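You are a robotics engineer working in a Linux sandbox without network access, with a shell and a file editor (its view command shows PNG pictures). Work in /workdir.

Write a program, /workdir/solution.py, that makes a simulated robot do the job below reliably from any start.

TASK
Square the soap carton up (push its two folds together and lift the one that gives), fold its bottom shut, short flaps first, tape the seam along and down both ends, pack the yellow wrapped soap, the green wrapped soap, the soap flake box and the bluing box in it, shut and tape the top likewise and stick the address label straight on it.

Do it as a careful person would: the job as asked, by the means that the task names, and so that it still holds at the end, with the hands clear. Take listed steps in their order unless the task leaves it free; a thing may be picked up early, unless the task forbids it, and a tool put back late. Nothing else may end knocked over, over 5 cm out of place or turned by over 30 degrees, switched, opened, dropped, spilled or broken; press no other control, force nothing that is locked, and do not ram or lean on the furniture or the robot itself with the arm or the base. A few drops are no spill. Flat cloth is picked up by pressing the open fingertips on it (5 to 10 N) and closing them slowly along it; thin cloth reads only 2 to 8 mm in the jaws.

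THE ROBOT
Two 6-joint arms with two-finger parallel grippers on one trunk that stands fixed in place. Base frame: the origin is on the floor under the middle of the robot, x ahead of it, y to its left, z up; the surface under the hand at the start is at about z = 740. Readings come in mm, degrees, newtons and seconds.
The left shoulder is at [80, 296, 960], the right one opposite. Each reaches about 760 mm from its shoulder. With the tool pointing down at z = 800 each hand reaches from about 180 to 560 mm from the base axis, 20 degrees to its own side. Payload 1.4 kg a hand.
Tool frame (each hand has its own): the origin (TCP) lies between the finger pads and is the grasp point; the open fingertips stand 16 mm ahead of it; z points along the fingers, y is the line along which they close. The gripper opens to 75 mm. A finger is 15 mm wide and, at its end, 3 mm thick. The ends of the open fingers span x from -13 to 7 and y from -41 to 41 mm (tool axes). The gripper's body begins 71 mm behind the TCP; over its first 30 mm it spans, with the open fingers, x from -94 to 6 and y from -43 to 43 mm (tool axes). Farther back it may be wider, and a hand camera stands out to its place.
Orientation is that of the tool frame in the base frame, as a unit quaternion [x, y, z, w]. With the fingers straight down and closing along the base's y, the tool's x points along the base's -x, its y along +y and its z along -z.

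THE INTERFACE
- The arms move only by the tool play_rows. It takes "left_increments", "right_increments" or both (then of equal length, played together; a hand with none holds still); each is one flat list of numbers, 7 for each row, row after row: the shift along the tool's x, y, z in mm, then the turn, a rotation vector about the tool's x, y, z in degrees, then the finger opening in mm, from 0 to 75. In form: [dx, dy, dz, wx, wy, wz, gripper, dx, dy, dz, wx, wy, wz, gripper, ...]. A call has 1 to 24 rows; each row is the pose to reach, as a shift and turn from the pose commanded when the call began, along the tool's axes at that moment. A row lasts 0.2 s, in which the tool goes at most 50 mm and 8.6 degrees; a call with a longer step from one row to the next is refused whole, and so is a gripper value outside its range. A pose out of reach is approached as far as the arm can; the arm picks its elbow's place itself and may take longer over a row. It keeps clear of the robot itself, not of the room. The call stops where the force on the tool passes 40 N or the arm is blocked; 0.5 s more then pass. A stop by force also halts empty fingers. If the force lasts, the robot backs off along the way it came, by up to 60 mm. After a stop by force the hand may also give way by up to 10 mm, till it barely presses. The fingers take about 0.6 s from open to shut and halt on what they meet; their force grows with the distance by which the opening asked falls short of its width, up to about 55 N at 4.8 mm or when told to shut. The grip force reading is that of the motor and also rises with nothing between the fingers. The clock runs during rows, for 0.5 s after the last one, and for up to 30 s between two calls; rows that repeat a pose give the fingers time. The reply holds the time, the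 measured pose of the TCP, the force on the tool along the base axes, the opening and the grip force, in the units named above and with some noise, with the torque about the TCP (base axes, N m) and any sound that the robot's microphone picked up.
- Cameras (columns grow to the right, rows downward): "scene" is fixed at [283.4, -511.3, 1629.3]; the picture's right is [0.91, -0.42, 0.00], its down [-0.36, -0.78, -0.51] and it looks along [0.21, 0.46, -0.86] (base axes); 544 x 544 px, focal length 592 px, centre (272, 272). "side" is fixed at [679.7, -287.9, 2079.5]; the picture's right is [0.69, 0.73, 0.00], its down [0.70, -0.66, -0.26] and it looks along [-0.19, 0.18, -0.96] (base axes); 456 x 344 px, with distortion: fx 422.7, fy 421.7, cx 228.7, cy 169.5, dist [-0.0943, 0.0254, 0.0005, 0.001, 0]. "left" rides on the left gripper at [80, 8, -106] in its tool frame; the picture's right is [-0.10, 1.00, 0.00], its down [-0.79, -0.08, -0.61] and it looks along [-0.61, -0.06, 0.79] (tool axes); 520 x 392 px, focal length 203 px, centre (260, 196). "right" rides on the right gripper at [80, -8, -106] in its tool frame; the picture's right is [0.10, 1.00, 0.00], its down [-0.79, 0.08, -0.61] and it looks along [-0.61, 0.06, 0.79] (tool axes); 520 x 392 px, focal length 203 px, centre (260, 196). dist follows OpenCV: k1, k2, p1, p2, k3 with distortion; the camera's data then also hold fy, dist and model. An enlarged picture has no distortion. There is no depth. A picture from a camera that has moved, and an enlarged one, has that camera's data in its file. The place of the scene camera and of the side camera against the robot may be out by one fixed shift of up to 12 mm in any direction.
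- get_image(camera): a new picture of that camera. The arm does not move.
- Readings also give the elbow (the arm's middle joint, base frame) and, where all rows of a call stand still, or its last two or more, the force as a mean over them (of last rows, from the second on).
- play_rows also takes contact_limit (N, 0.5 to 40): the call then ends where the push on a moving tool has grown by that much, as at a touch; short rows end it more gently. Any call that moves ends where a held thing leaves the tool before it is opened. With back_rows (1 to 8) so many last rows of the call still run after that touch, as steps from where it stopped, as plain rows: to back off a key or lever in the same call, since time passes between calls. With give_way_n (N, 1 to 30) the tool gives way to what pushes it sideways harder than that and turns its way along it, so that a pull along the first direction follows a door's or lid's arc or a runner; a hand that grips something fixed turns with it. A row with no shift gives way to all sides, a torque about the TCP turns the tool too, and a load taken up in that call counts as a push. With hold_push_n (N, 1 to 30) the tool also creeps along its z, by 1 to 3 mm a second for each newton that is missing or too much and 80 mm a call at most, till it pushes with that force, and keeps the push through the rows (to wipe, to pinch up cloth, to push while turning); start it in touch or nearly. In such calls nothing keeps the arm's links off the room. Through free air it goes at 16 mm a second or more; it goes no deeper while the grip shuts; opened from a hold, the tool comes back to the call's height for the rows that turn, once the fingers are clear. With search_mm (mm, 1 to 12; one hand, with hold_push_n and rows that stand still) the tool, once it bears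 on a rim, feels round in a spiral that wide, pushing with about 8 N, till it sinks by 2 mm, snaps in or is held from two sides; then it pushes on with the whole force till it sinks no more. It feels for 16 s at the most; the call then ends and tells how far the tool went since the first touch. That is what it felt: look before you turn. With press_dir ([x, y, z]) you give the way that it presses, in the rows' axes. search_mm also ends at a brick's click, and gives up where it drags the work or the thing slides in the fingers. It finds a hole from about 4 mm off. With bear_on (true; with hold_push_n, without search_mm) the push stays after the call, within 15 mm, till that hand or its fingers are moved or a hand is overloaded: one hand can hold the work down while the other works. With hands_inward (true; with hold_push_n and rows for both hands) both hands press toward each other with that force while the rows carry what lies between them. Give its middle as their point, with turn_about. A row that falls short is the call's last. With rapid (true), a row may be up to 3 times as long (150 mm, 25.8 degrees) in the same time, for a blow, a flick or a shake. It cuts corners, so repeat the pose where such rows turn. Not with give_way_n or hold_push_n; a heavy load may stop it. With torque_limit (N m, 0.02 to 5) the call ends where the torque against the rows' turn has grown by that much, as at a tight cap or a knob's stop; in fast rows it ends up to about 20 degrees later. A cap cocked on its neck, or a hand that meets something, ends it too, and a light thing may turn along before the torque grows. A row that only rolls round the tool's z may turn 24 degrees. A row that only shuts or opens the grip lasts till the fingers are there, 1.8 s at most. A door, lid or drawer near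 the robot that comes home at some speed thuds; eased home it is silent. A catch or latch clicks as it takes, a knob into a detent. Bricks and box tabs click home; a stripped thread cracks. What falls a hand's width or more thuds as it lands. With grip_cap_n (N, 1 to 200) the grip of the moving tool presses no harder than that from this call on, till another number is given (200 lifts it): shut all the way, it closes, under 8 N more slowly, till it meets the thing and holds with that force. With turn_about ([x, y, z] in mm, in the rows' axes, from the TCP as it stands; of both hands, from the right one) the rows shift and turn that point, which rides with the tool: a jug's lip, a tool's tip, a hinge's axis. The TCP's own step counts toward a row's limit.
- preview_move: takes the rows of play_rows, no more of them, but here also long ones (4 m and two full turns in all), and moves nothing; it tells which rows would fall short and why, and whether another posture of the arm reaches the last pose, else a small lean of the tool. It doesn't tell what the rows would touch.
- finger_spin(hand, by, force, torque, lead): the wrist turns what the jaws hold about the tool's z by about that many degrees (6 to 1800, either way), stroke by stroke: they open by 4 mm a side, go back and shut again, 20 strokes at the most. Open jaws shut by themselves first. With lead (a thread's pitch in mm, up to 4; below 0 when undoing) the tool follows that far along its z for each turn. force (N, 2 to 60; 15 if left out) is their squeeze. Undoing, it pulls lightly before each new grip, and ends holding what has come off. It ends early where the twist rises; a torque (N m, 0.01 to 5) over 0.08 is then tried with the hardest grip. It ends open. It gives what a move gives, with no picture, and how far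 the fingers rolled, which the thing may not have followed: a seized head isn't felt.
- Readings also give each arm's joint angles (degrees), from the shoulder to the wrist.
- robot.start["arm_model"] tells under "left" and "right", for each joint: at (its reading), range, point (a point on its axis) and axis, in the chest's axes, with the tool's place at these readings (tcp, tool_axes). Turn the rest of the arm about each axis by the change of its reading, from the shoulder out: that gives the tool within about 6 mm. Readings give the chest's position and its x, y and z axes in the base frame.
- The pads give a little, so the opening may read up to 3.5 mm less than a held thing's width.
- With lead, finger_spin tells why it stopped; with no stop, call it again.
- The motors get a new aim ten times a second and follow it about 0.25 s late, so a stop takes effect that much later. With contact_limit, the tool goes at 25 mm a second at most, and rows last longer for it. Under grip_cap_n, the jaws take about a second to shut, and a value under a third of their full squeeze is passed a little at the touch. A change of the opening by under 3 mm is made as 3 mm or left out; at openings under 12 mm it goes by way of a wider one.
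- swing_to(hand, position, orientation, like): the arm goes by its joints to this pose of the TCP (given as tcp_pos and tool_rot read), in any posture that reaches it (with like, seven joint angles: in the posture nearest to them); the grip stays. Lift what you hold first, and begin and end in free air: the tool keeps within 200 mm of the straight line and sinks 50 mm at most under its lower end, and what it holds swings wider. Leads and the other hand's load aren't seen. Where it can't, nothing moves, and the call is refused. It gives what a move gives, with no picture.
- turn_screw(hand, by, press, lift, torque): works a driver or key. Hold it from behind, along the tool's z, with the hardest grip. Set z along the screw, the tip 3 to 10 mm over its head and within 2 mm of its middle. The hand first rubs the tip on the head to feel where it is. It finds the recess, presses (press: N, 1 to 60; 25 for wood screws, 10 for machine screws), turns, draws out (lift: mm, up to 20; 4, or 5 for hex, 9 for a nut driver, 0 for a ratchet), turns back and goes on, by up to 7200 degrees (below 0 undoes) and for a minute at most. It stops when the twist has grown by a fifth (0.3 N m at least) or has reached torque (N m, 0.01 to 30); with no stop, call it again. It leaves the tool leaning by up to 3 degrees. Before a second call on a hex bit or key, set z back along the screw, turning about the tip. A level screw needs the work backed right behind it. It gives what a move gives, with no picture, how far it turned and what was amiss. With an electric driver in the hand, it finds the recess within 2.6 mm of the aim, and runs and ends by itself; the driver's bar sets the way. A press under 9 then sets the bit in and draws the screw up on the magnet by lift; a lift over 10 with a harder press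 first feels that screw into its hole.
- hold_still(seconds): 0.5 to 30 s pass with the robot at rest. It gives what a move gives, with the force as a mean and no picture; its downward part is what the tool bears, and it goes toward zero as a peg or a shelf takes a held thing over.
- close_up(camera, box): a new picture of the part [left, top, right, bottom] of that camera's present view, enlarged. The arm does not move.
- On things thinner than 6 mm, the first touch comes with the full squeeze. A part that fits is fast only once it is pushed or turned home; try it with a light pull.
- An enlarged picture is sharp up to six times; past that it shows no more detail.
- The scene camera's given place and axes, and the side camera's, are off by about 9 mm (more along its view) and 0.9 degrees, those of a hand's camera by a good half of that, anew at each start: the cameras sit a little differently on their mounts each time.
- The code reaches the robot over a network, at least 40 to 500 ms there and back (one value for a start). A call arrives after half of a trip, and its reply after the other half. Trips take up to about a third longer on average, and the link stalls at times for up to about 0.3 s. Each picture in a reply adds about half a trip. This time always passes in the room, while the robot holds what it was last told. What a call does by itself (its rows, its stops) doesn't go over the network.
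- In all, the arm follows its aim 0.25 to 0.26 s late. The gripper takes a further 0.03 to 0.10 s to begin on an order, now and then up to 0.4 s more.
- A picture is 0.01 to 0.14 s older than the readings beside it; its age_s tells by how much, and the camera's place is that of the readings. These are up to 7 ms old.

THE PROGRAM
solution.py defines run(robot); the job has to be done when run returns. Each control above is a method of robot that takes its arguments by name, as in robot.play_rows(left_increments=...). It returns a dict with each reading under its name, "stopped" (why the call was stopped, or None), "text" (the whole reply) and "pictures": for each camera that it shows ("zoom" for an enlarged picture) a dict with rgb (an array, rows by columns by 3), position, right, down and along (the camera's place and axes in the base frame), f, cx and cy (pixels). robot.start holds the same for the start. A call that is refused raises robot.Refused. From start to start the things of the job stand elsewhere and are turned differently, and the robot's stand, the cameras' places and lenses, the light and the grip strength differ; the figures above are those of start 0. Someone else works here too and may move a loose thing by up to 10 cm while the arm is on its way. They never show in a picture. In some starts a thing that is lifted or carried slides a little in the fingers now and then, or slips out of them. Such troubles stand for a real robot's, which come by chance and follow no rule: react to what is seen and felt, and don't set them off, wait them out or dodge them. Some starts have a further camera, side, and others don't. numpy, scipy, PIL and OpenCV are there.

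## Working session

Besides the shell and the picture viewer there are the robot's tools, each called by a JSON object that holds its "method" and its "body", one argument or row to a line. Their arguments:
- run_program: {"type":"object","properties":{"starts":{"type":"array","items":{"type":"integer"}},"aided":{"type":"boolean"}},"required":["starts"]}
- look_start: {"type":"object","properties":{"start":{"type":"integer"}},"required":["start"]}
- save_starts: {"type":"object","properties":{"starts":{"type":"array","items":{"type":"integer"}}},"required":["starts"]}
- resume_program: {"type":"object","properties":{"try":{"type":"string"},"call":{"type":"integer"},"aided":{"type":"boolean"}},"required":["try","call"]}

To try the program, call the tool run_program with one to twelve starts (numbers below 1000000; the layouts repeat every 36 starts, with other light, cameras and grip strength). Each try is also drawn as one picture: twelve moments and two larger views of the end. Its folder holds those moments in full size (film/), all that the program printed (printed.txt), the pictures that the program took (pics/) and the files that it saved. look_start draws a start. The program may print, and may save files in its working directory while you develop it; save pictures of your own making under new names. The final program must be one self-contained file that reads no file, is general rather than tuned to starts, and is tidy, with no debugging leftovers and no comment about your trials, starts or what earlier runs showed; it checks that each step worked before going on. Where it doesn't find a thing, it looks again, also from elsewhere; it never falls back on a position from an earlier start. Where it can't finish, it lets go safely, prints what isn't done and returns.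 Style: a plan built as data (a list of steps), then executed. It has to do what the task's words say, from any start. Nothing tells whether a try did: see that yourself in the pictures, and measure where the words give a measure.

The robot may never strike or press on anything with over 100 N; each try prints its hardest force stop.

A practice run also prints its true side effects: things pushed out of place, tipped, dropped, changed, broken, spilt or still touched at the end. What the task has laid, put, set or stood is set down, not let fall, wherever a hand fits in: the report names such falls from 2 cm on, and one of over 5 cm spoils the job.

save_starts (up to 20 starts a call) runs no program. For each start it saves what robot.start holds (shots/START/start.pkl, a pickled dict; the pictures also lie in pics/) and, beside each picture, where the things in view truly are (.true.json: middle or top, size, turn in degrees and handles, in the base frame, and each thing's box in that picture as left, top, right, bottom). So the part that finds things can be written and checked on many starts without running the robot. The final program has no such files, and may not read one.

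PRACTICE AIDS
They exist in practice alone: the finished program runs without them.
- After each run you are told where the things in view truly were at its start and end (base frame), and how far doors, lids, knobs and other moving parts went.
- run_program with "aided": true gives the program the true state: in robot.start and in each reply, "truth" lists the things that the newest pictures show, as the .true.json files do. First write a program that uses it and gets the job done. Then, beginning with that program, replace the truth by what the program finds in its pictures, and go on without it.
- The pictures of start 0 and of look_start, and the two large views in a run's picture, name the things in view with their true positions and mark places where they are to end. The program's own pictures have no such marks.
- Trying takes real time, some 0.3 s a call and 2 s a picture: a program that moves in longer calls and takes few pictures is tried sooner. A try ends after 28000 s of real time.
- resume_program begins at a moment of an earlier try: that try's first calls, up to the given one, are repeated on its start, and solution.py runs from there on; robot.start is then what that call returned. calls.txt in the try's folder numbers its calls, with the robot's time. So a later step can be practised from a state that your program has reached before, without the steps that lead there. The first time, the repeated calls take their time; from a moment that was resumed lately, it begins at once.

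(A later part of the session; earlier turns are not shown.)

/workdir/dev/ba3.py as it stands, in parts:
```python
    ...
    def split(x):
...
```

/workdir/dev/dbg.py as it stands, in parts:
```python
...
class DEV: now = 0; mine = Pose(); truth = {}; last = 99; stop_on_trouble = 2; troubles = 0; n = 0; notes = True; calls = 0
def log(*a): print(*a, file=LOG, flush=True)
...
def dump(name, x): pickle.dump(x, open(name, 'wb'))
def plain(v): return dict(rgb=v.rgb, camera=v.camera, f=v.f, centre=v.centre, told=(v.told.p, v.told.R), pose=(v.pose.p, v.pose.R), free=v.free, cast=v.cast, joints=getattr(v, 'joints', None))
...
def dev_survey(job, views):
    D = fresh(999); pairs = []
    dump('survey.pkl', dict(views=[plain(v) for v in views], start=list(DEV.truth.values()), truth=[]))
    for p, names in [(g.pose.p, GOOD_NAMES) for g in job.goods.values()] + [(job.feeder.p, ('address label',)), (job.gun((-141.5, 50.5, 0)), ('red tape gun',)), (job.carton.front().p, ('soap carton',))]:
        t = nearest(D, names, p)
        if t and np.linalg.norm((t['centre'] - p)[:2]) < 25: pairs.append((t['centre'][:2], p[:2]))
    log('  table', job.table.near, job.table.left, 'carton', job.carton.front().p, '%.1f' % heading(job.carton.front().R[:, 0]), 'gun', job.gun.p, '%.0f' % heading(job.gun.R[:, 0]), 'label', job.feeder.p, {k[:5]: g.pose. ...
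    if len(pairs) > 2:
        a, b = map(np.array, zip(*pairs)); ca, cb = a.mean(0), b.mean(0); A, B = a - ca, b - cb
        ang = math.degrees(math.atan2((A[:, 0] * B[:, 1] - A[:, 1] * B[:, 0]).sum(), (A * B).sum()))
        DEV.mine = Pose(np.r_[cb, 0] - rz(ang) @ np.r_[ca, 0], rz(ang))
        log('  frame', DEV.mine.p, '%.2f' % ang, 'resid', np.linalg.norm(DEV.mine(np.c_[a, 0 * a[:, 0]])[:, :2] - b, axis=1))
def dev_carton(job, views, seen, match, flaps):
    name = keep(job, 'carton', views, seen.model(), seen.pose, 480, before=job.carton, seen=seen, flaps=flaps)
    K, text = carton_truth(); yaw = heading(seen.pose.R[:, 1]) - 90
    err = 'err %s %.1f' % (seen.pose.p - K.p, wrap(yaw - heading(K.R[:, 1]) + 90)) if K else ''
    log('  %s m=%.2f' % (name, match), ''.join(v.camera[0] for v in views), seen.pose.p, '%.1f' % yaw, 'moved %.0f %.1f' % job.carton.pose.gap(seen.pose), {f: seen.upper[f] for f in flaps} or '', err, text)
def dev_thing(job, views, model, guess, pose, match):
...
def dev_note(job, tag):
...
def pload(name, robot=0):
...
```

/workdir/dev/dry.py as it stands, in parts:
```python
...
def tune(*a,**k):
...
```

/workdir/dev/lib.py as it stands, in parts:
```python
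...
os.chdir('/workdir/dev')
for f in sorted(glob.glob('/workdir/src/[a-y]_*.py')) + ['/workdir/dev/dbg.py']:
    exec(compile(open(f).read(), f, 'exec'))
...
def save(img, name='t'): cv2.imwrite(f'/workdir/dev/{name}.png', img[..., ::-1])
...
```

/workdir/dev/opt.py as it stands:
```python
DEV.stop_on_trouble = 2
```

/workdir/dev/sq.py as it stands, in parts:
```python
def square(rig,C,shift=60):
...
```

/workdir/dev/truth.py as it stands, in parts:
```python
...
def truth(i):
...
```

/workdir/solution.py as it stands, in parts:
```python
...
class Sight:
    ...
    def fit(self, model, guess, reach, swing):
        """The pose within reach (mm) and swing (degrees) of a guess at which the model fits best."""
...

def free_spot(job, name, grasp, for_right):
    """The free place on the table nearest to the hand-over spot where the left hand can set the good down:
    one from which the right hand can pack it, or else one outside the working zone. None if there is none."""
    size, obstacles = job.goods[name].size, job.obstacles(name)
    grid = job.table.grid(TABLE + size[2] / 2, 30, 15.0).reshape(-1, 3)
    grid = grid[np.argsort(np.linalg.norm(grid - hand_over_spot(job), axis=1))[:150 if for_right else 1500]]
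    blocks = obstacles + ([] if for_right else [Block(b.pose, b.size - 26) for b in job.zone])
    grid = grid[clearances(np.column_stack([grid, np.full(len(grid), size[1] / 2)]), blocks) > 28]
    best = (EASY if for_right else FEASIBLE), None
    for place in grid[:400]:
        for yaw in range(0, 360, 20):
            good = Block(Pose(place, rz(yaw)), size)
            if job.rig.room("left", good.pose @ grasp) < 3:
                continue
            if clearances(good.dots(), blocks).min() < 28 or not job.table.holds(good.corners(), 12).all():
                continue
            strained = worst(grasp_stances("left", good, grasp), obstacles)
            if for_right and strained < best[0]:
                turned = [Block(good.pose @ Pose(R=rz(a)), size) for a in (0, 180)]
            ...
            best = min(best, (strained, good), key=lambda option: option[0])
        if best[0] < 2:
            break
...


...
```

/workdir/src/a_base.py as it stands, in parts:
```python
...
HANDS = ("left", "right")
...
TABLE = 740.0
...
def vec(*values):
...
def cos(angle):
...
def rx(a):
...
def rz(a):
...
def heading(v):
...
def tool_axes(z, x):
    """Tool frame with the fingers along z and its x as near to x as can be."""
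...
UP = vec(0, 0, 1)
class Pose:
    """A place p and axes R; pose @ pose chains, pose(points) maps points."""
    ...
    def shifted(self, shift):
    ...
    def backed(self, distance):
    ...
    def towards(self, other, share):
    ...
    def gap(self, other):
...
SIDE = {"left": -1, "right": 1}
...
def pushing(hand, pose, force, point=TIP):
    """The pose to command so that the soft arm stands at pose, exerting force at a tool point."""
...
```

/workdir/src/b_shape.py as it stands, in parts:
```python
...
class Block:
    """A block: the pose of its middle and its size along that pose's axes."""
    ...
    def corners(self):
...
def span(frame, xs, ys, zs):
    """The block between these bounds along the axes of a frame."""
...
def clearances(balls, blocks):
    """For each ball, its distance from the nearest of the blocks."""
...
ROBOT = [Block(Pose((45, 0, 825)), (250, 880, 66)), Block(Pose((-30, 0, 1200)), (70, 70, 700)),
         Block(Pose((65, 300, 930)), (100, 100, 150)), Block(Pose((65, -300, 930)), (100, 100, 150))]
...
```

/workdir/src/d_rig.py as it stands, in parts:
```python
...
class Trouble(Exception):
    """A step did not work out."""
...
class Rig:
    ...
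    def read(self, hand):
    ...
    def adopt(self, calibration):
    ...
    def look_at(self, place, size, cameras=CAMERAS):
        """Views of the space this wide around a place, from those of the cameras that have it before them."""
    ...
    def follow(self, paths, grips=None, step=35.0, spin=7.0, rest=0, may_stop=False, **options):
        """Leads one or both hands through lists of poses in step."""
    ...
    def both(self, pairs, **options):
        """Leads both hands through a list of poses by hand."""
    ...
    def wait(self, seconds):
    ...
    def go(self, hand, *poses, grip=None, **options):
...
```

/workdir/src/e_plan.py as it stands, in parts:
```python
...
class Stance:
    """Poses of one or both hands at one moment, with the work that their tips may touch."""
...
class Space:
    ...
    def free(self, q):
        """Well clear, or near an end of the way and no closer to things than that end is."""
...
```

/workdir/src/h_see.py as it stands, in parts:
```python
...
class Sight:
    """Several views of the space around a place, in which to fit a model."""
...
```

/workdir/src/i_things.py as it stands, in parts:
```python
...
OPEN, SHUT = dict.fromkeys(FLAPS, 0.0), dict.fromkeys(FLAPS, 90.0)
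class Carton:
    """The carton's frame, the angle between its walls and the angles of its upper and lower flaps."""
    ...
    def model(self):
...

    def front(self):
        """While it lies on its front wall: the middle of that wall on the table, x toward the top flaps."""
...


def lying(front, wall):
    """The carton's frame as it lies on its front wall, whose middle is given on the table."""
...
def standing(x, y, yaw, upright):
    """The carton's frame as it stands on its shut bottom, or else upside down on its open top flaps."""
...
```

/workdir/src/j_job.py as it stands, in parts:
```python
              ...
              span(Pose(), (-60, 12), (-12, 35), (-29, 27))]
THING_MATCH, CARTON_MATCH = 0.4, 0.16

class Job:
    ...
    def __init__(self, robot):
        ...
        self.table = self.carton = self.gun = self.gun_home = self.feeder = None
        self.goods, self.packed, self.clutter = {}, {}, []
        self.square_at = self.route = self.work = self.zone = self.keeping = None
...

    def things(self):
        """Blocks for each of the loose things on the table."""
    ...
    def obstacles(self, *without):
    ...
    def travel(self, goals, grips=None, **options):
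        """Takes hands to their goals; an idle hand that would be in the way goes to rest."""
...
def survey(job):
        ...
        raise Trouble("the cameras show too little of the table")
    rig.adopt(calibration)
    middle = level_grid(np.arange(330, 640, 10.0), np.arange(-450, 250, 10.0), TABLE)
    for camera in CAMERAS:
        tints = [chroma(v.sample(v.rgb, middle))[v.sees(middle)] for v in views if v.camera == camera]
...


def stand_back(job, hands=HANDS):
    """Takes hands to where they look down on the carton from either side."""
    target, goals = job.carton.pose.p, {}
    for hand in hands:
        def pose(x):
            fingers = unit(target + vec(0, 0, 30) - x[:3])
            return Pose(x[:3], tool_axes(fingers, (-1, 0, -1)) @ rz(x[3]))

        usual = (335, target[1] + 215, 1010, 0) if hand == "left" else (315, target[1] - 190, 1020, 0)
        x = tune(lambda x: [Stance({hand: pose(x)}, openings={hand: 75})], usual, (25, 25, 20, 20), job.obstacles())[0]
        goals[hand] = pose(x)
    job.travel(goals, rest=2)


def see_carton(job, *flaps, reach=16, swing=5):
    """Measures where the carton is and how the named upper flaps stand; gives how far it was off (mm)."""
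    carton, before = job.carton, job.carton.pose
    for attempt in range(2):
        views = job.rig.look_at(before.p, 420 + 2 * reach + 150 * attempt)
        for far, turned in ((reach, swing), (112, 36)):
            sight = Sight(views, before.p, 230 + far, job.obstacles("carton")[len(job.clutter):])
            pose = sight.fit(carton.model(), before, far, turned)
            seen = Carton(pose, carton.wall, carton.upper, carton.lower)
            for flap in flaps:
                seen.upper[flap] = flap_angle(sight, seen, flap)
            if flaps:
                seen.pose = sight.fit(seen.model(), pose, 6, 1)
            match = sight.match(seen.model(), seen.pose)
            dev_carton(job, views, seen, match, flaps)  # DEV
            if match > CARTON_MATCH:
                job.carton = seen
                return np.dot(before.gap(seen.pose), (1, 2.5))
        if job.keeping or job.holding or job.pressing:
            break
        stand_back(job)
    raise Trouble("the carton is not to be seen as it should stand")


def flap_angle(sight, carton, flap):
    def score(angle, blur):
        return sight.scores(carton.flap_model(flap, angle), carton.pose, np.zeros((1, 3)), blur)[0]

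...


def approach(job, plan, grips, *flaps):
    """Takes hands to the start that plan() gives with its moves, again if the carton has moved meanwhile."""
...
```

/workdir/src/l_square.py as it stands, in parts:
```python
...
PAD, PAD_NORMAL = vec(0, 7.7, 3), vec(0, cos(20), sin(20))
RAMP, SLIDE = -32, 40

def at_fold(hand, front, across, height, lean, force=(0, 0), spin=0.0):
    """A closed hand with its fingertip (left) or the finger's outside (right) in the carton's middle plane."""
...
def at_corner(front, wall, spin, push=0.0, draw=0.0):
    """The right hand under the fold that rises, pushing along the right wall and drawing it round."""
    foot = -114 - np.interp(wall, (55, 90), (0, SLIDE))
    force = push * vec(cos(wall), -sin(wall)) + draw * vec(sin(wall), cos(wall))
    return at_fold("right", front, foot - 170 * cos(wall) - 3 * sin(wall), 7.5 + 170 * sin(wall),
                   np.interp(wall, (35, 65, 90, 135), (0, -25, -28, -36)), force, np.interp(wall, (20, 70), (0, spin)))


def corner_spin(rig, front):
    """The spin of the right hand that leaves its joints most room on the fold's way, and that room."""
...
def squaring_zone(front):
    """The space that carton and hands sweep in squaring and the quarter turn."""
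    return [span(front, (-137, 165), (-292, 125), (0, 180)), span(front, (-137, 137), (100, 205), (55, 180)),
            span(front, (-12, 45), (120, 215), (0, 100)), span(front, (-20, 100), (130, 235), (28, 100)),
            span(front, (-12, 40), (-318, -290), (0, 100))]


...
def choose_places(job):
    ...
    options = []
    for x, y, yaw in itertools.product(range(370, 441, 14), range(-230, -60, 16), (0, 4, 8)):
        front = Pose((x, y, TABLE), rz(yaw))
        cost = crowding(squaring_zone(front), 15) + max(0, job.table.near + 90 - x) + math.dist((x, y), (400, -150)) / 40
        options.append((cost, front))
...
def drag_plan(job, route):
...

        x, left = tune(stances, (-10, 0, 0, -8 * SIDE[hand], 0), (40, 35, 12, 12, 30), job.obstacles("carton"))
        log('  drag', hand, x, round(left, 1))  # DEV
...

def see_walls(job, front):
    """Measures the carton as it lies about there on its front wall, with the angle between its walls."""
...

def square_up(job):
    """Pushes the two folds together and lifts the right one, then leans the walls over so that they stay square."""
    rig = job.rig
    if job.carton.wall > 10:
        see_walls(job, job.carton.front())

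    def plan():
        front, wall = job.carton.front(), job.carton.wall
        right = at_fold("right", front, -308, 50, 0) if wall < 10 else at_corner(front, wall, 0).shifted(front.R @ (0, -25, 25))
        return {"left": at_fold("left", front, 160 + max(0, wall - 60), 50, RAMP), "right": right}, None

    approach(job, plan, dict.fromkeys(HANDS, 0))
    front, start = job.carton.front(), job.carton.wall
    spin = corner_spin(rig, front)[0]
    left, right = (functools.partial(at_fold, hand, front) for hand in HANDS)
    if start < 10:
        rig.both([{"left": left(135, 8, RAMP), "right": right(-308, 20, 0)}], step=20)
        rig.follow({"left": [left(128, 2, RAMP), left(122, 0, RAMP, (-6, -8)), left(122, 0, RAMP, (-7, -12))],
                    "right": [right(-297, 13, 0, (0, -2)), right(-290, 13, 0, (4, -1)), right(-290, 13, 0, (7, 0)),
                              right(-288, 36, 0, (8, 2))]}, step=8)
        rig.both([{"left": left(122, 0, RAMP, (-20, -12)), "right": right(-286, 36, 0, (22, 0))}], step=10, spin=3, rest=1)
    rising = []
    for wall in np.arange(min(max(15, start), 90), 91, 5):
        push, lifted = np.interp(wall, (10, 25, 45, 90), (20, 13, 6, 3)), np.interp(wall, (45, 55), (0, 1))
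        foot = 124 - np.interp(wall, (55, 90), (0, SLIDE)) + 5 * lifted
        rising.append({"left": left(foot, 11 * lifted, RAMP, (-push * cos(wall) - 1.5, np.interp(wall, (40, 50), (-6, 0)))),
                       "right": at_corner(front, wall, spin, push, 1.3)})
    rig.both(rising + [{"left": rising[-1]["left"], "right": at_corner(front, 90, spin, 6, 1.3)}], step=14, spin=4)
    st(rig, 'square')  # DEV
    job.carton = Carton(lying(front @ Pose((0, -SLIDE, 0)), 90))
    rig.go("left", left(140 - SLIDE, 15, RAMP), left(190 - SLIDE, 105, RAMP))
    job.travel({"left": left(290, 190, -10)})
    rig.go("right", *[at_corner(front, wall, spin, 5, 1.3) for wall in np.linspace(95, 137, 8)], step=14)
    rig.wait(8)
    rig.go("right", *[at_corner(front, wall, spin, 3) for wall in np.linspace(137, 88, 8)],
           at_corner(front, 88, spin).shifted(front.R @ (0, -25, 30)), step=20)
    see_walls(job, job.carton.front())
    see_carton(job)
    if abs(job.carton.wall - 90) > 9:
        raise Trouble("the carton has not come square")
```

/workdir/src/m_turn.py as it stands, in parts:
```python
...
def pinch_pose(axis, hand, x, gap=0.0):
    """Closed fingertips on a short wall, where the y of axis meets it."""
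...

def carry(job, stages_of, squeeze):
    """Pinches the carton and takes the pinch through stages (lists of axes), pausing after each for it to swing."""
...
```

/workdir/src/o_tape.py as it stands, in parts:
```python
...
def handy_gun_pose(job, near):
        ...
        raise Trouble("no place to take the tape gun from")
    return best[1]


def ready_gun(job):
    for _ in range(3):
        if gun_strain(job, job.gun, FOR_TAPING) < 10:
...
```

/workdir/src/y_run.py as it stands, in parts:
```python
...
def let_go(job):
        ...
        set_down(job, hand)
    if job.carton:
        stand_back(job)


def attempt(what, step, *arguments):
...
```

```bash
cd /workdir && export OMP_NUM_THREADS=1 OPENBLAS_NUM_THREADS=1 && python3 - <<'E'
def sub(p, a, b, n=1):
    s=open(p).read(); assert s.count(a)>=1, (p,a); open(p,'w').write(s.replace(a,b) if n==0 else s.replace(a,b,n))
def between(p, a, b, new):
    s=open(p).read(); i=s.index(a); j=s.index(b,i) if b else len(s); open(p,'w').write(s[:i]+new+s[j:])
J='src/j_job.py'
sub(J,'THING_MATCH, CARTON_MATCH = 0.4, 0.16','''LOOKOUT = {"left": (345, 65, 1085, 100), "right": (255, -355, 952, 0)}
THING_MATCH, CARTON_MATCH, CLEAR_MATCH = 0.4, 0.135, 0.18''')
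sub(J,'self.goods, self.packed, self.clutter = {}, {}, []','self.goods, self.packed, self.clutter, self.mishaps = {}, {}, [], []')
between(J,'def stand_back','def flap_angle','''def stand_back(job, hands=HANDS):
    """Takes hands to where they look down on the carton and leave the scene camera's view of it free."""
    def pose(x):
        return Pose(x[:3], tool_axes(vec(*job.carton.pose.p[:2], TABLE + 50) - x[:3], (-1, 0, -1)) @ rz(x[3]))

    job.travel({h: pose(tune(lambda x: [Stance({h: pose(x)}, openings={h: 75})], LOOKOUT[h], (25, 25, 20, 20), job.obstacles())[0])
                for h in hands}, rest=2)


def see_carton(job, *flaps, reach=16, swing=5):
    """Measures where the carton is and how the named upper flaps stand; gives how far it was off (mm).
    job.mishaps lists the other ways in which it may have come to lie."""
    before, screens = job.carton, job.obstacles("carton")[len(job.clutter):]

    def fitted(guess, far, turned):
        sight = Sight(views, guess.pose.p, 230 + far, screens)
        seen = Carton(sight.fit(guess.model(), guess.pose, far, turned), guess.wall, guess.upper, guess.lower)
        loose_walls = job.mishaps and seen.lies() and seen.lower == OPEN
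        if loose_walls:
            seen = sheared(sight, seen)
        for flap in flaps:
            seen.upper[flap] = flap_angle(sight, seen, flap)
        if flaps or loose_walls:
            seen.pose = sight.fit(seen.model(), seen.pose, 6, 1)
        return seen, sight.match(seen.model(), seen.pose)

    for attempt in range(2):
        views = job.rig.look_at(before.pose.p, 420 + 2 * reach + 150 * attempt)
        seen, match = fitted(before, reach, swing)
        if match < CLEAR_MATCH:
            log('   weak %.2f' % match)  # DEV
            others = [fitted(before, 112, 36)] + [fitted(guess, 72, 20) for guess in job.mishaps]
            seen, match = max([(seen, match)] + [(other, fit - 0.015) for other, fit in others], key=lambda option: option[1])
        dev_carton(job, views, seen, match, flaps)  # DEV
        if match > CARTON_MATCH:
            job.carton, job.mishaps = seen, []
            return np.dot(before.pose.gap(seen.pose), (1, 2.5))
        if job.keeping or job.holding or job.pressing:
            break
        stand_back(job)
    raise Trouble("the carton is not to be seen as it should stand")


def sheared(sight, carton):
    """The lying carton with the angle between its walls measured."""
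    for step, count in ((3.0, 5), (1.0, 2)):
        front, slides, options = carton.front(), step * np.arange(-3 * count, 3 * count + 1), []
        for wall in np.clip(carton.wall + step * np.arange(-count, count + 1), 2, 135):
            scores = sight.scores(Carton(front, wall).model(), lying(front, wall), np.outer(slides, front.R[:, 1]), max(1.2, 0.7 * step))
            options.append((scores.max(), wall, slides[scores.argmax()]))
        _, wall, slide = max(options)
        carton = Carton(lying(front @ Pose((0, slide, 0)), wall), wall)
    return carton


''')
sub('src/i_things.py','    def front(self):','''    def lies(self):
        return self.pose.R[2, 2] < 0.5

    def front(self):''')
L='src/l_square.py'
sub(L,'RAMP, SLIDE = -32, 40','RAMP, LOW_RAMP = -32, -43')
sub(L,'''    foot = -114 - np.interp(wall, (55, 90), (0, SLIDE))
''','')
sub(L,'front, foot - 170','front, -114 - 170')
sub(L,'span(front, (-137, 137), (100, 205), (55, 180)),','span(front @ Pose((0, 120, 0), rx(43)), (-137, 137), (0, 175), (-4, 60)),')
sub(L,'(400, -150)) / 40','(400, -170)) / 40')
sub(L,'range(-230, -60, 16)','range(-246, -60, 16)')
sub(L,'''        x, left = tune(stances, (-10, 0, 0, -8 * SIDE[hand], 0), (40, 35, 12, 12, 30), job.obstacles("carton"))''',
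'''        usual = (-10, 30, -5, 18, 0) if hand == "left" else (-10, 0, 0, -8, 0)
        x, left = tune(stances, usual, (40, 35, 12, 12, 30), job.obstacles("carton"), [(-70, 110, -30, -35 * SIDE[hand], 0)])''')
between(L,'def see_walls',None,'''def square_up(job):
    """Pushes the two folds together and lifts the right one, then leans the walls over so that they stay square."""
    rig = job.rig

    def plan():
        front, wall = job.carton.front(), job.carton.wall
        right = at_fold("right", front, -308, 50, 0) if wall < 10 else at_corner(front, wall, 0).shifted(front.R @ (0, -25, 25))
        return {"left": at_fold("left", front, 160 + max(0, wall - 60), 50, RAMP if wall < 60 else LOW_RAMP), "right": right}, None

    approach(job, plan, dict.fromkeys(HANDS, 0))
    front, start = job.carton.front(), job.carton.wall
    spin = corner_spin(rig, front)[0]
    left, right = (functools.partial(at_fold, hand, front) for hand in HANDS)
    job.mishaps = [Carton(lying(front, wall), wall) for wall in (2, 20, 45, 70)]
    rig.both([{"left": left(135, 8, RAMP if start < 60 else LOW_RAMP),
               "right": right(-308, 20, 0) if start < 10 else at_corner(front, start, spin).shifted(front.R @ (0, -18, 6))}], step=20)
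    if start < 10:
        rig.follow({"left": [left(128, 2, RAMP), left(122, 0, RAMP, (-6, -8)), left(122, 0, RAMP, (-7, -12))],
                    "right": [right(-297, 13, 0, (0, -2)), right(-290, 13, 0, (4, -1)), right(-290, 13, 0, (7, 0)),
                              right(-288, 36, 0, (8, 2))]}, step=8)
        rig.both([{"left": left(122, 0, RAMP, (-20, -12)), "right": right(-286, 36, 0, (22, 0))}], step=10, spin=3, rest=1)
    rising = []
    for wall in np.r_[np.arange(max(15, start), 100, 5), 100]:
        push = np.interp(wall, (10, 25, 45, 80, 100), (20, 13, 7, 6, 8)) * (1 if start < 10 else min(1, (wall - start + 4) / 14))
        rising.append({"left": left(124, 0, np.interp(wall, (55, 95), (RAMP, LOW_RAMP)), (-push * max(0, cos(wall)) - 1.5, -6)),
                       "right": at_corner(front, wall, spin, push, 2)})
    rig.both(rising, step=14, spin=4, rest=1)
    dev_note(job, 'square')  # DEV
    job.carton = Carton(lying(front, 100), 100)
    rig.go("left", left(140, 16, LOW_RAMP), left(205, 110, LOW_RAMP))
    job.travel({"left": left(320, 190, -15)})
    rig.go("right", *[at_corner(front, wall, spin, 6, 1.8) for wall in np.linspace(105, 138, 7)], step=14)
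    rig.wait(8)
    dev_note(job, 'over')  # DEV
    rig.go("right", *[at_corner(front, wall, spin, 3) for wall in np.linspace(138, 88, 8)],
           at_corner(front, 88, spin).shifted(front.R @ (0, -25, 30)), step=20)
    job.carton = Carton(lying(front, 88), 88)
    stand_back(job)
    see_carton(job, reach=32, swing=8)
    if abs(job.carton.wall - 90) > 9:
        raise Trouble("the carton has not come square")
''')
M='src/m_turn.py'
between(M,'def carry',None,'''def carry(job, stages_of, squeeze, result):
    """Pinches the carton and takes the pinch through stages (lists of axes), pausing after each for it to swing;
    then checks that it stands as the result should."""
    rig = job.rig

    def plan():
        stages, leans = stages_of(job.carton.pose), {}
        axes = [axis for stage in stages for axis in stage]
        keys = [(axes[0], 25), (axes[-1], 25), (axes[0], 0)] + [(stage[-1], 0) for stage in stages]
        for hand in HANDS:
            def stances(x):
                return [Stance({hand: pinch_pose(axis, hand, x, gap)}, [Block(axis, (330, 247, 330))]) for axis, gap in keys]

            leans[hand], left = tune(stances, (52, 40, -18), (8, 25, 4), job.obstacles("carton"))
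            log('  pinch', hand, leans[hand], round(left, 1))  # DEV
        return {h: pinch_pose(axes[0], h, leans[h], 25) for h in HANDS}, leans

    leans = approach(job, plan, dict.fromkeys(HANDS, 0))
    stages = stages_of(job.carton.pose)
    job.mishaps = [job.carton, Carton(lying(job.work, 88), 88, result.upper, result.lower)]
    job.carton = result

    def pinch(axis, gap=0.0, force=0.0, lift=0.0):
        return {h: pushing(h, pinch_pose(axis, h, leans[h], gap), force * SIDE[h] * axis.R[:, 1] + lift * UP) for h in HANDS}

    rig.both([pinch(stages[0][0], 2), pinch(stages[0][0], 0, squeeze)], step=8, rest=1)
    dev_note(job, 'pinched')  # DEV
    for stage in stages:
        rig.both([pinch(axis, 0, squeeze, 0.6) for axis in stage], step=9, spin=3, rest=3)
        dev_note(job, 'carry')  # DEV
    rig.both([pinch(stages[-1][-1], 25)], step=12, rest=1)
    rig.both([{h: pose.backed(60) for h, pose in pinch(stages[-1][-1], 25).items()}], step=30)
    stand_back(job)
    see_carton(job, reach=48, swing=14)
    if job.carton.lies() or job.carton.lower != result.lower:
        raise Trouble("the carton has slipped from the fingers")


def level_frame(box):
    """The frame on the table under the carton's middle, with its y along the carton's."""
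    return Pose((*box.p[:2], TABLE), rz(heading(box.R[:, 1]) - 90))


def ahead(frame, *places):
    return [frame @ Pose((x, 0, z)) for x, z in places]


def at_work(job, lower):
    """The carton as it is to stand in the work place, on open or on shut flaps."""
    return Carton(standing(*job.work.p[:2], heading(job.work.R[:, 0]), lower == SHUT), lower=lower)


def stand_up(job):
    """Lifted near its nearer end, the lying carton swings to hang by that end, and is set down so."""
    result = at_work(job, job.carton.lower)

    def stages(box):
        swing = ahead(level_frame(box), (-36, box.p[2] - TABLE - 12), (-24, 135), (4, 180), (34, 208))
        over, down = ahead(job.work, (-12, 213), (-12, result.pose.p[2] - TABLE + 34.5))
        return [swing[:2], swing[2:], [swing[-1].towards(over, k) for k in np.linspace(0, 1, 6)], [down]]

    carry(job, stages, 7, result)


def turn_bottom_up(job):
    if job.carton.lies():
        if abs(job.carton.wall - 90) > 9:
            square_up(job)
        stand_up(job)
    bring_to_work(job)


def turn_upright(job):
    """Lifted low and off its middle, the carton swings most of the way over, and is laid on its bottom."""
    def stages(box):
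        start = ahead(level_frame(box), (-19, box.p[2] - TABLE - 35), (-19, box.p[2] - TABLE - 15))
        return [start + ahead(job.work, (-5, 145), (0, 164)), ahead(job.work, (-55, 160)),
                ahead(job.work, (-50, 137), (-15, 132), (12, 114), (32, 87), (19, 87))]

    if job.carton.lies():
        stand_up(job)
    elif job.carton.lower == OPEN:
        carry(job, stages, 8, at_work(job, SHUT))
    bring_to_work(job)


def bring_to_work(job):
    """Lifts the standing carton to the work place if it is off."""
    def stages(box):
        height = box.p[2] - TABLE + 28
        start, goal = level_frame(box) @ Pose((0, 0, height)), job.work @ Pose((0, 0, height))
        return [[start] + [start.towards(goal, k).shifted(12 * UP) for k in np.linspace(0, 1, 5)] + [goal]]

    for attempt in range(3):
        far, turned = level_frame(job.carton.pose).gap(job.work)
        if far < 26 + 8 * attempt and turned < 4.5 + attempt:
            return
        carry(job, stages, 7, Carton(at_work(job, job.carton.lower).pose, 90, job.carton.upper, job.carton.lower))
    raise Trouble("the carton does not come to stand in its place")
''')
sub('src/y_run.py','''    if job.carton:
        stand_back(job)
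''','''    if job.carton:
        stand_back(job)
        see_carton(job, reach=32, swing=8)
''')
sub(J,"    rig.adopt(calibration)\n","    rig.adopt(calibration)\n    dump('survey.pkl', dict(views=[plain(v) for v in views], start=list(DEV.truth.values())))  # DEV\n")
sub('dev/dbg.py',"    dump('survey.pkl', dict(views=[plain(v) for v in views], start=list(DEV.truth.values()), truth=[]))\n","")
sub('dev/dbg.py',"{f: seen.upper[f] for f in flaps} or ''","'wall %.0f' % seen.wall if seen.lies() else '', {f: int(seen.upper[f]) for f in flaps} or ''")
E
cat dev/dry.py; cat dev/smoke.py
```

```text
import sys
exec(open('/workdir/dev/lib.py').read())
V=int(os.environ.get('V',0)); DEV.notes=False; DEV.now=0
_log=log
def log(*a):
    if V: _log(*a)
class Fake:
    class Refused(Exception): pass
    def __init__(s):
        s.P={'left':Pose((317,235,1004),DOWN),'right':Pose((271,-17,958),DOWN)}; s.g={h:75. for h in HANDS}; s.t=0; s.job=None; s.pics=0; s.bad={}
        s.start=s.reply(); s.start['pictures']={'scene':dict(rgb=np.zeros((8,8,3),np.uint8),f=1,cx=1,cy=1,position=(0,0,0),right=(1,0,0),down=(0,1,0),along=(0,0,1))}
    def reply(s):
        r=dict(time_s=s.t,stopped=None,text='heard: rip\n' if s.job and s.job.holding.get('right',(0,))[0]=='gun' else '',pictures={})
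        if r['text'] and 'rip' in s.job.rig.heard and s.job.rig.aim['right'].p[2]>1 and getattr(s,'cut',0): r['text']='heard: snap'
        for h in HANDS:
            r[h+'_tcp_pos']=s.P[h].p; r[h+'_tool_rot']=Rotation.from_matrix(s.P[h].R).as_quat(); r[h+'_ft_force']=(0,0,0); r[h+'_joint angles']=[0]*7
            o=s.g[h]
            if o==0 and s.job:
                j=s.job; p=s.P[h].p
                if h in j.holding: n=j.holding[h][0]; o=21.8 if n=='gun' else .4 if n=='label' else GOODS[n][1][1]
                elif any(np.linalg.norm(g.pose.p-p)<40 for g in j.goods.values()): o=min(j.goods.values(),key=lambda g:np.linalg.norm(g.pose.p-p)).size[1]
                elif np.linalg.norm(j.gun((-205,30,0))-p)<50: o=21.8
                elif s.what.endswith('long flap'): o=2.6
                elif 'label' in s.what: o=.4
            r[h+'_opening']=o
        return r
    def flag(s,k,v): s.bad[k]=min(s.bad.get(k,99),round(v))
    def play_rows(s,**k):
        rows={h:np.reshape(k[h+'_increments'],(-1,7)) for h in HANDS if h+'_increments' in k}; P0=dict(s.P); j=s.job
        for i in range(len(next(iter(rows.values())))):
            for h,r in rows.items():
                P=P0[h]@Pose(r[i,:3],turn(r[i,3:6])); a,b=s.P[h].gap(P); assert a<50.01 and b<8.61,(a,b); s.P[h]=P; s.g[h]=r[i,6]
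            s.t+=.2
            if not j.carton: continue
            B={}
            for h in HANDS:
                P=j.rig.to_true(h,s.P[h]); q=inverse(h,P); B[h]=np.vstack([hand_balls(h,P,round(s.g[h]),q),placed(P,j.rig.held[h])])
                if h in rows:
                    room=j.rig.room(h,s.P[h])
                    if room<1: s.flag('limit %s J%d'%(h[0],1+np.minimum(q-SAFE_RANGE[:,0],SAFE_RANGE[:,1]-q).argmin()),room)
                    for n,bl in dict(j.things(),clutter=j.clutter,robot=ROBOT).items():
                        if n=='carton': continue
                        c=clearances(B[h],bl)
                        if c.min()<3 and not (c.argmin()<len(FINGER_BALLS)*2 and (n[:6] in s.what or n=='gun' and 'tape' in s.what or n=='feeder' and 'label' in s.what or n in GOODS and s.what=='make room')): s.flag('%s~%s'%(h[0],n[:7]),c.min())
            d=balls_apart(B['left'],B['right']).min()
            if d<10: s.flag('arms',d)
        s.t+=1.0; return s.reply()
    def hold_still(s,seconds): s.t+=seconds; return s.reply()
def survey_stub(job):
    job.__dict__.update(pload('dev/jobs/%d.pkl'%LAYOUT)); 
    for h in HANDS: job.rig.robot.P[h]=forward(h,SURVEY[h][-1])
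    job.rig.reply=job.rig.robot.reply()
    for h in HANDS: job.rig.told[h]=job.rig.read(h); job.rig.aim[h]=job.rig.pose(h); job.rig.led[h]=inverse(h,job.rig.aim[h])
def see_carton(job,*f,**k): job.rig.robot.pics+=3; return 0
def see_close(job,model,guess,size,hand): job.rig.robot.pics+=2; return guess
def see_walls(job,front): stand_back(job); job.rig.robot.pics+=3
def check_stub(job): stand_back(job)
def dev_gun(job,tag): job.rig.robot.cut=tag=='bottom'
def dev_note(job,tag): pass
_tune=tune
def tune(*a,**k):
    x,left=_tune(*a,**k); who=sys._getframe(1).f_code.co_qualname.split('.')[0]
    if left>6 and who!='PickPlan': robot.flag('strain '+who,-left)
    return x,left
for LAYOUT in [int(a) for a in sys.argv[1:]] or sorted(int(os.path.basename(f)[:-4]) for f in glob.glob('dev/jobs/*.pkl')):
    robot=Fake(); job=robot.job=Job(robot); out=[]; c0=time.process_time()
    for what,step,*args in PLAN:
        robot.what=what; robot.bad={}; t0=robot.t; c1=time.process_time(); log('---',what)
        try: {survey:survey_stub,check_label:check_stub}.get(step,step)(job,*args)
        except Trouble as e: pdump('dev/dry%d.pkl'%LAYOUT,job,robot); out.append('   TROUBLE %s: %s %s'%(what,e,[f.name for f in traceback.extract_tb(e.__traceback__)][1:])); break
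        finally:
            if robot.bad: out.append('   %s: %s'%(what,robot.bad))
        log('    t %.0f cpu %.1f'%(robot.t-t0,time.process_time()-c1))
    print('layout',LAYOUT,'sim %.0f s, %d pics, cpu %.0f'%(robot.t,robot.pics,time.process_time()-c0)); print('\n'.join(out),flush=True)
# runs the real vision calls and dev hooks against a kinematic robot that replays survey pictures
src=open('/workdir/dev/dry.py').read().split("def survey_stub")[0]
exec(src); V=1; DEV.notes=True
D=pickle.load(open('runs/057_start31/survey.pkl','rb')); Q={c:[v for v in D['views'] if v['camera']==c] for c in CAMERAS}; cnt=dict.fromkeys(CAMERAS,0)
TR=[t for L in [D['start']]+D['truth'] for t in ((L.get('things') if isinstance(L,dict) else L) or [])]
def pic(c):
    v=Q[c][cnt[c]%len(Q[c])]; cnt[c]+=1; p,R=v['told']
    return dict(rgb=v['rgb'],f=v['f'],cx=v['centre'][0],cy=v['centre'][1],position=p,right=R[:,0],down=R[:,1],along=R[:,2])
Fake.get_image=lambda s,camera: dict(pictures={camera:pic(camera)},truth=TR,text='')
def close_up(s,camera,box):
    p=pic(camera); l,t,r,b=box; h,w=p['rgb'].shape[:2]; assert 0<=l<r<=w and 0<=t<b<=h,box; k=w/(r-l)
    p.update(rgb=cv2.resize(p['rgb'][t:b,l:r],None,fx=k,fy=k),f=p['f']*k,cx=(p['cx']-l)*k,cy=(p['cy']-t)*k); return dict(pictures={'zoom':p},truth=TR,text='')
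Fake.close_up=close_up
os.makedirs('/tmp/smoke',exist_ok=True); os.chdir('/tmp/smoke')
robot=Fake(); robot.what=''; robot.start['pictures']={'scene':pic('scene')}; job=robot.job=Job(robot); job,first=dev_start(job)
survey(job); dev_done(job,0,'find the things')
print(see_carton(job,'far')); g=job.goods['bluing box']; print(see_close(job,good_model('blue',g.size),g.pose,110,'left')); print(find_gun_again(job)); print(see_close(job,label_model(),job.feeder,180,'left'))
dev_note(job,'x'); job.holding['right']=('gun',FOR_TAPING); dev_gun(job,'mid'); job.holding={}
see_walls(job,job.carton.front()); print(job.carton.wall); print(search(job,find_label,'label').p); print(attempt('x',check_label,job)); let_go(job)
```

```bash
cd /workdir && export OMP_NUM_THREADS=1 OPENBLAS_NUM_THREADS=1 && sed -i 's/^def see_walls.*$//; s/for what,step,\*args in PLAN:/for what,step,*args in PLAN[:int(os.environ.get("N",99))]:/' dev/dry.py && sed -i 's/see_walls(job,job.carton.front()); print(job.carton.wall); /job.mishaps=[Carton(lying(job.carton.front(),40),40)]; job.carton=Carton(lying(job.carton.front(),88),88); see_carton(job); print(job.carton.wall); /' dev/smoke.py && (N=5 python3 dev/dry.py 0 1 2 3 4 15 > /tmp/d1.txt 2>&1 & N=5 python3 dev/dry.py 19 23 29 30 31 32 > /tmp/d2.txt 2>&1; wait; cat /tmp/d1.txt /tmp/d2.txt | cut -c1-250)
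```

```text
layout 0 sim 124 s, 20 pics, cpu 9
   square the carton up: {'r~gun': -3}
   turn it bottom up: {'limit r J4': 0}
layout 1 sim 127 s, 20 pics, cpu 9
   turn it bottom up: {'limit r J4': 0}
layout 2 sim 122 s, 20 pics, cpu 9
   turn it bottom up: {'limit r J4': 0}
layout 3 sim 161 s, 22 pics, cpu 11
   square the carton up: {'r~gun': -8}
   turn it bottom up: {'r~robot': -5, 'limit r J4': 0}
layout 4 sim 18 s, 2 pics, cpu 3
   TROUBLE make room: no free place for the green wrapped soap ['make_room', 'shift_good']
layout 15 sim 158 s, 22 pics, cpu 11
   square the carton up: {'r~gun': 0}
   turn it bottom up: {'limit r J4': 0}
layout 19 sim 165 s, 22 pics, cpu 16
   turn it bottom up: {'limit r J4': 0}
layout 23 sim 155 s, 22 pics, cpu 15
   turn it bottom up: {'limit r J4': 0}
layout 29 sim 170 s, 22 pics, cpu 12
   square the carton up: {'r~gun': 3}
   turn it bottom up: {'limit r J4': 0}
layout 30 sim 160 s, 22 pics, cpu 11
   square the carton up: {'r~gun': -11}
   turn it bottom up: {'limit r J4': 0}
layout 31 sim 129 s, 20 pics, cpu 10
   turn it bottom up: {'limit r J4': 0}
layout 32 sim 158 s, 22 pics, cpu 10
   turn it bottom up: {'limit r J4': 0}
```

```bash
cd /workdir && export OMP_NUM_THREADS=1 OPENBLAS_NUM_THREADS=1 && cat >> dev/lib.py <<'E'
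def plot(job, extra=(), k=0.6):
    """top view: x up, y to the left"""
    im = np.full((int(800 * k), int(1300 * k), 3), 255, np.uint8)
    px = lambda P: np.round(np.c_[(500 - P[:, 1]) * k, (900 - P[:, 0]) * k]).astype(np.int32)
    def blk(b, c, t=1): cv2.polylines(im, [cv2.convexHull(px(b.corners()))], True, c, t)
    T = job.table; cv2.polylines(im, [px(np.array([(T.near, -800), (T.near, T.left), (900, T.left)]))], False, (120, 80, 0), 2)
    for b in (job.zone or []): blk(b, (170, 220, 170))
    for b in job.clutter + ROBOT: blk(b, (150, 150, 150))
    for n, bs in job.things().items():
        for b in bs: blk(b, {'y': (200, 200, 0), 'g': (0, 150, 0), 's': (255, 100, 200), 'b': (0, 0, 255), 'c': (150, 90, 30), 'f': (0, 0, 0)}[n[0]] if n != 'gun' else (255, 0, 0), 2 if n != 'carton' else 1)
    for b in extra: blk(b, (0, 200, 200))
    return im
E
V=1 N=2 python3 dev/dry.py 4 | cut -c1-200; python3 - <<'E'
exec(open('/workdir/dev/lib.py').read())
job=pload('dev/dry4.pkl'); save(plot(job,k=0.8))
E
```

```text
--- find the things
    t 0 cpu 0.0
--- make room
places [ 384. -230.  740.] 4.0 route 2 work [ 418. -175.  740.] cost 5.2 3.2
   plan green  left [ 8.7  6.9 -1.1  6.8] 0.6
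   plan bluing left [ 8.  -1.2  6.6  6.8] 1.5
   plan green  left [ 8.7  6.9 -1.1  6.8] 0.6
layout 4 sim 18 s, 2 pics, cpu 3
   TROUBLE make room: no free place for the green wrapped soap ['make_room', 'shift_good']
```

View /workdir/dev/t.png

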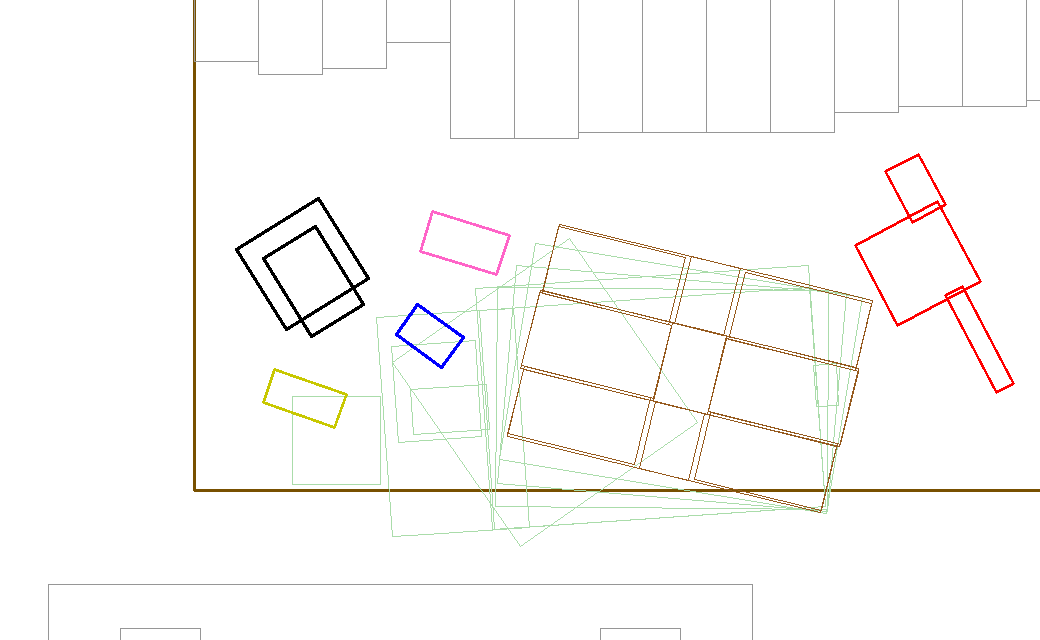

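```bash
cd /workdir && export OMP_NUM_THREADS=1 OPENBLAS_NUM_THREADS=1 && cat > dev/ed.py <<'E'
def sub(p, a, b, n=1):
    s=open(p).read(); assert s.count(a)>=1, (p,a); open(p,'w').write(s.replace(a,b) if n==0 else s.replace(a,b,n))
def between(p, a, b, new):
    s=open(p).read(); i=s.index(a); j=s.index(b,i+1) if b else len(s); open(p,'w').write(s[:i]+new+s[j:])
A,B,C,D,E,F,G,H,I,J,K,L,M,N,O,P,Y=['/workdir/src/%s.py'%n for n in 'a_base b_shape c_calib d_rig e_plan f_carton g_gun h_see i_things j_job k_goods l_square m_turn n_flaps o_tape p_label y_run'.split()]
E
python3 - <<'E'
exec(open('dev/ed.py').read())
sub(K,'def free_spot(job, name, grasp, for_right):','def free_spot(job, name, grasp, for_right, margin=28):')
sub(K,'''    blocks = obstacles + ([] if for_right else [Block(b.pose, b.size - 26) for b in job.zone])
    grid = grid[clearances(np.column_stack([grid, np.full(len(grid), size[1] / 2)]), blocks) > 28]''',
'''    zone = [] if for_right else job.zone if margin > 20 else job.zone[:-1]
    blocks = obstacles + [Block(b.pose, b.size + 30 - 2 * margin) for b in zone]
    grid = grid[clearances(np.column_stack([grid, np.full(len(grid), size[1] / 2)]), blocks) > margin]''')
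sub(K,'blocks).min() < 28 or','blocks).min() < margin or')
sub(K,'''            break
    return best[1]


def shift_good''','''            break
    return best[1] or (free_spot(job, name, grasp, for_right, 15) if margin > 20 else None)


def shift_good''')
sub(L,'span(front, (-12, 40), (-318, -290), (0, 100))','span(front, (-12, 55), (-332, -290), (0, 100))')
sub(M,'''                return [Stance({hand: pinch_pose(axis, hand, x, gap)}, [Block(axis, (330, 247, 330))]) for axis, gap in keys]
''','''                at_walls = [Stance({hand: pinch_pose(axis, hand, x, gap)}, [Block(axis, (330, 247, 330))]) for axis, gap in keys]
                return at_walls + [Stance({hand: pinching(axis, hand, x, 0.6 * squeeze)}) for axis, _ in keys[2:]]
''')
sub(M,'''def carry(''','''def pinching(axis, hand, x, squeeze):
    return pushing(hand, pinch_pose(axis, hand, x), squeeze * SIDE[hand] * axis.R[:, 1] + 0.6 * UP)


def carry(''')
between(M,'    def pinch(axis','    stand_back(job)','''    def pinch(axis):
        return {h: pinching(axis, h, leans[h], squeeze) for h in HANDS}

    def apart(axis, gap, back=0.0):
        return {h: pinch_pose(axis, h, leans[h], gap).backed(back) for h in HANDS}

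    rig.both([apart(stages[0][0], 2), pinch(stages[0][0])], step=8, rest=1)
    dev_note(job, 'pinched')  # DEV
    for stage in stages:
        rig.both([pinch(axis) for axis in stage], step=9, spin=3, rest=3)
        dev_note(job, 'carry')  # DEV
    rig.both([apart(stages[-1][-1], 25)], step=12, rest=1)
    rig.both([apart(stages[-1][-1], 25, 60)], step=30)
''')
E
(N=5 python3 dev/dry.py 0 1 2 3 4 15 > /tmp/d1.txt 2>&1 & N=5 python3 dev/dry.py 19 23 29 30 31 32 > /tmp/d2.txt 2>&1; wait; cat /tmp/d1.txt /tmp/d2.txt | cut -c1-250); python3 dev/smoke.py 2>&1 | tail -12 | cut -c1-200; ./mk dev/opt.py
```

```text
layout 0 sim 123 s, 20 pics, cpu 10
   turn it bottom up: {'limit r J4': 0}
layout 1 sim 127 s, 20 pics, cpu 9
   turn it bottom up: {'limit r J4': 0}
layout 2 sim 122 s, 20 pics, cpu 9
   turn it bottom up: {'limit r J4': 0}
layout 3 sim 193 s, 24 pics, cpu 18
   turn it bottom up: {'limit r J4': 0}
layout 4 sim 160 s, 22 pics, cpu 12
   make room: {'l~feeder': 2}
   draw the flat carton near: {'l~robot': -13}
   turn it bottom up: {'limit r J4': 0}
layout 15 sim 158 s, 22 pics, cpu 13
   turn it bottom up: {'limit r J4': 0}
layout 19 sim 165 s, 22 pics, cpu 17
   turn it bottom up: {'limit r J4': 0}
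layout 23 sim 155 s, 22 pics, cpu 14
   turn it bottom up: {'limit r J4': 0}
layout 29 sim 172 s, 22 pics, cpu 14
   draw the flat carton near: {'l~robot': -18}
   turn it bottom up: {'limit r J4': 0}
layout 30 sim 162 s, 22 pics, cpu 10
   square the carton up: {'r~gun': -2}
   turn it bottom up: {'strain carry': -6, 'limit r J4': 0}
layout 31 sim 129 s, 20 pics, cpu 10
   turn it bottom up: {'limit r J4': 0}
layout 32 sim 158 s, 22 pics, cpu 12
   turn it bottom up: {'limit r J4': 0}
Traceback (most recent call last):
  File "/workdir/dev/smoke.py", line 17, in <module>
    print(see_carton(job,'far')); g=job.goods['bluing box']; print(see_close(job,good_model('blue',g.size),g.pose,110,'left')); print(find_gun_again(job)); print(see_close(job,label_model(),job.feeder
                                                                                                                                      ~~~~~~~~~~~~~~^^^^^
  File "/workdir/src/o_tape.py", line 29, in find_gun_again
    job.gun = pose @ Pose(-ROLL) if pose else search(job, find_gun, "tape gun")
                                              ~~~~~~^^^^^^^^^^^^^^^^^^^^^^^^^^^
  File "/workdir/src/j_job.py", line 188, in search
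    return sure(find(look_round(job, (1, 3, 5)), job.table), THING_MATCH - 0.1, what)
  File "/workdir/src/j_job.py", line 72, in sure
    raise Trouble(f"the {what} is not to be seen")
Trouble: the tape gun is not to be seen
19:25:46
```

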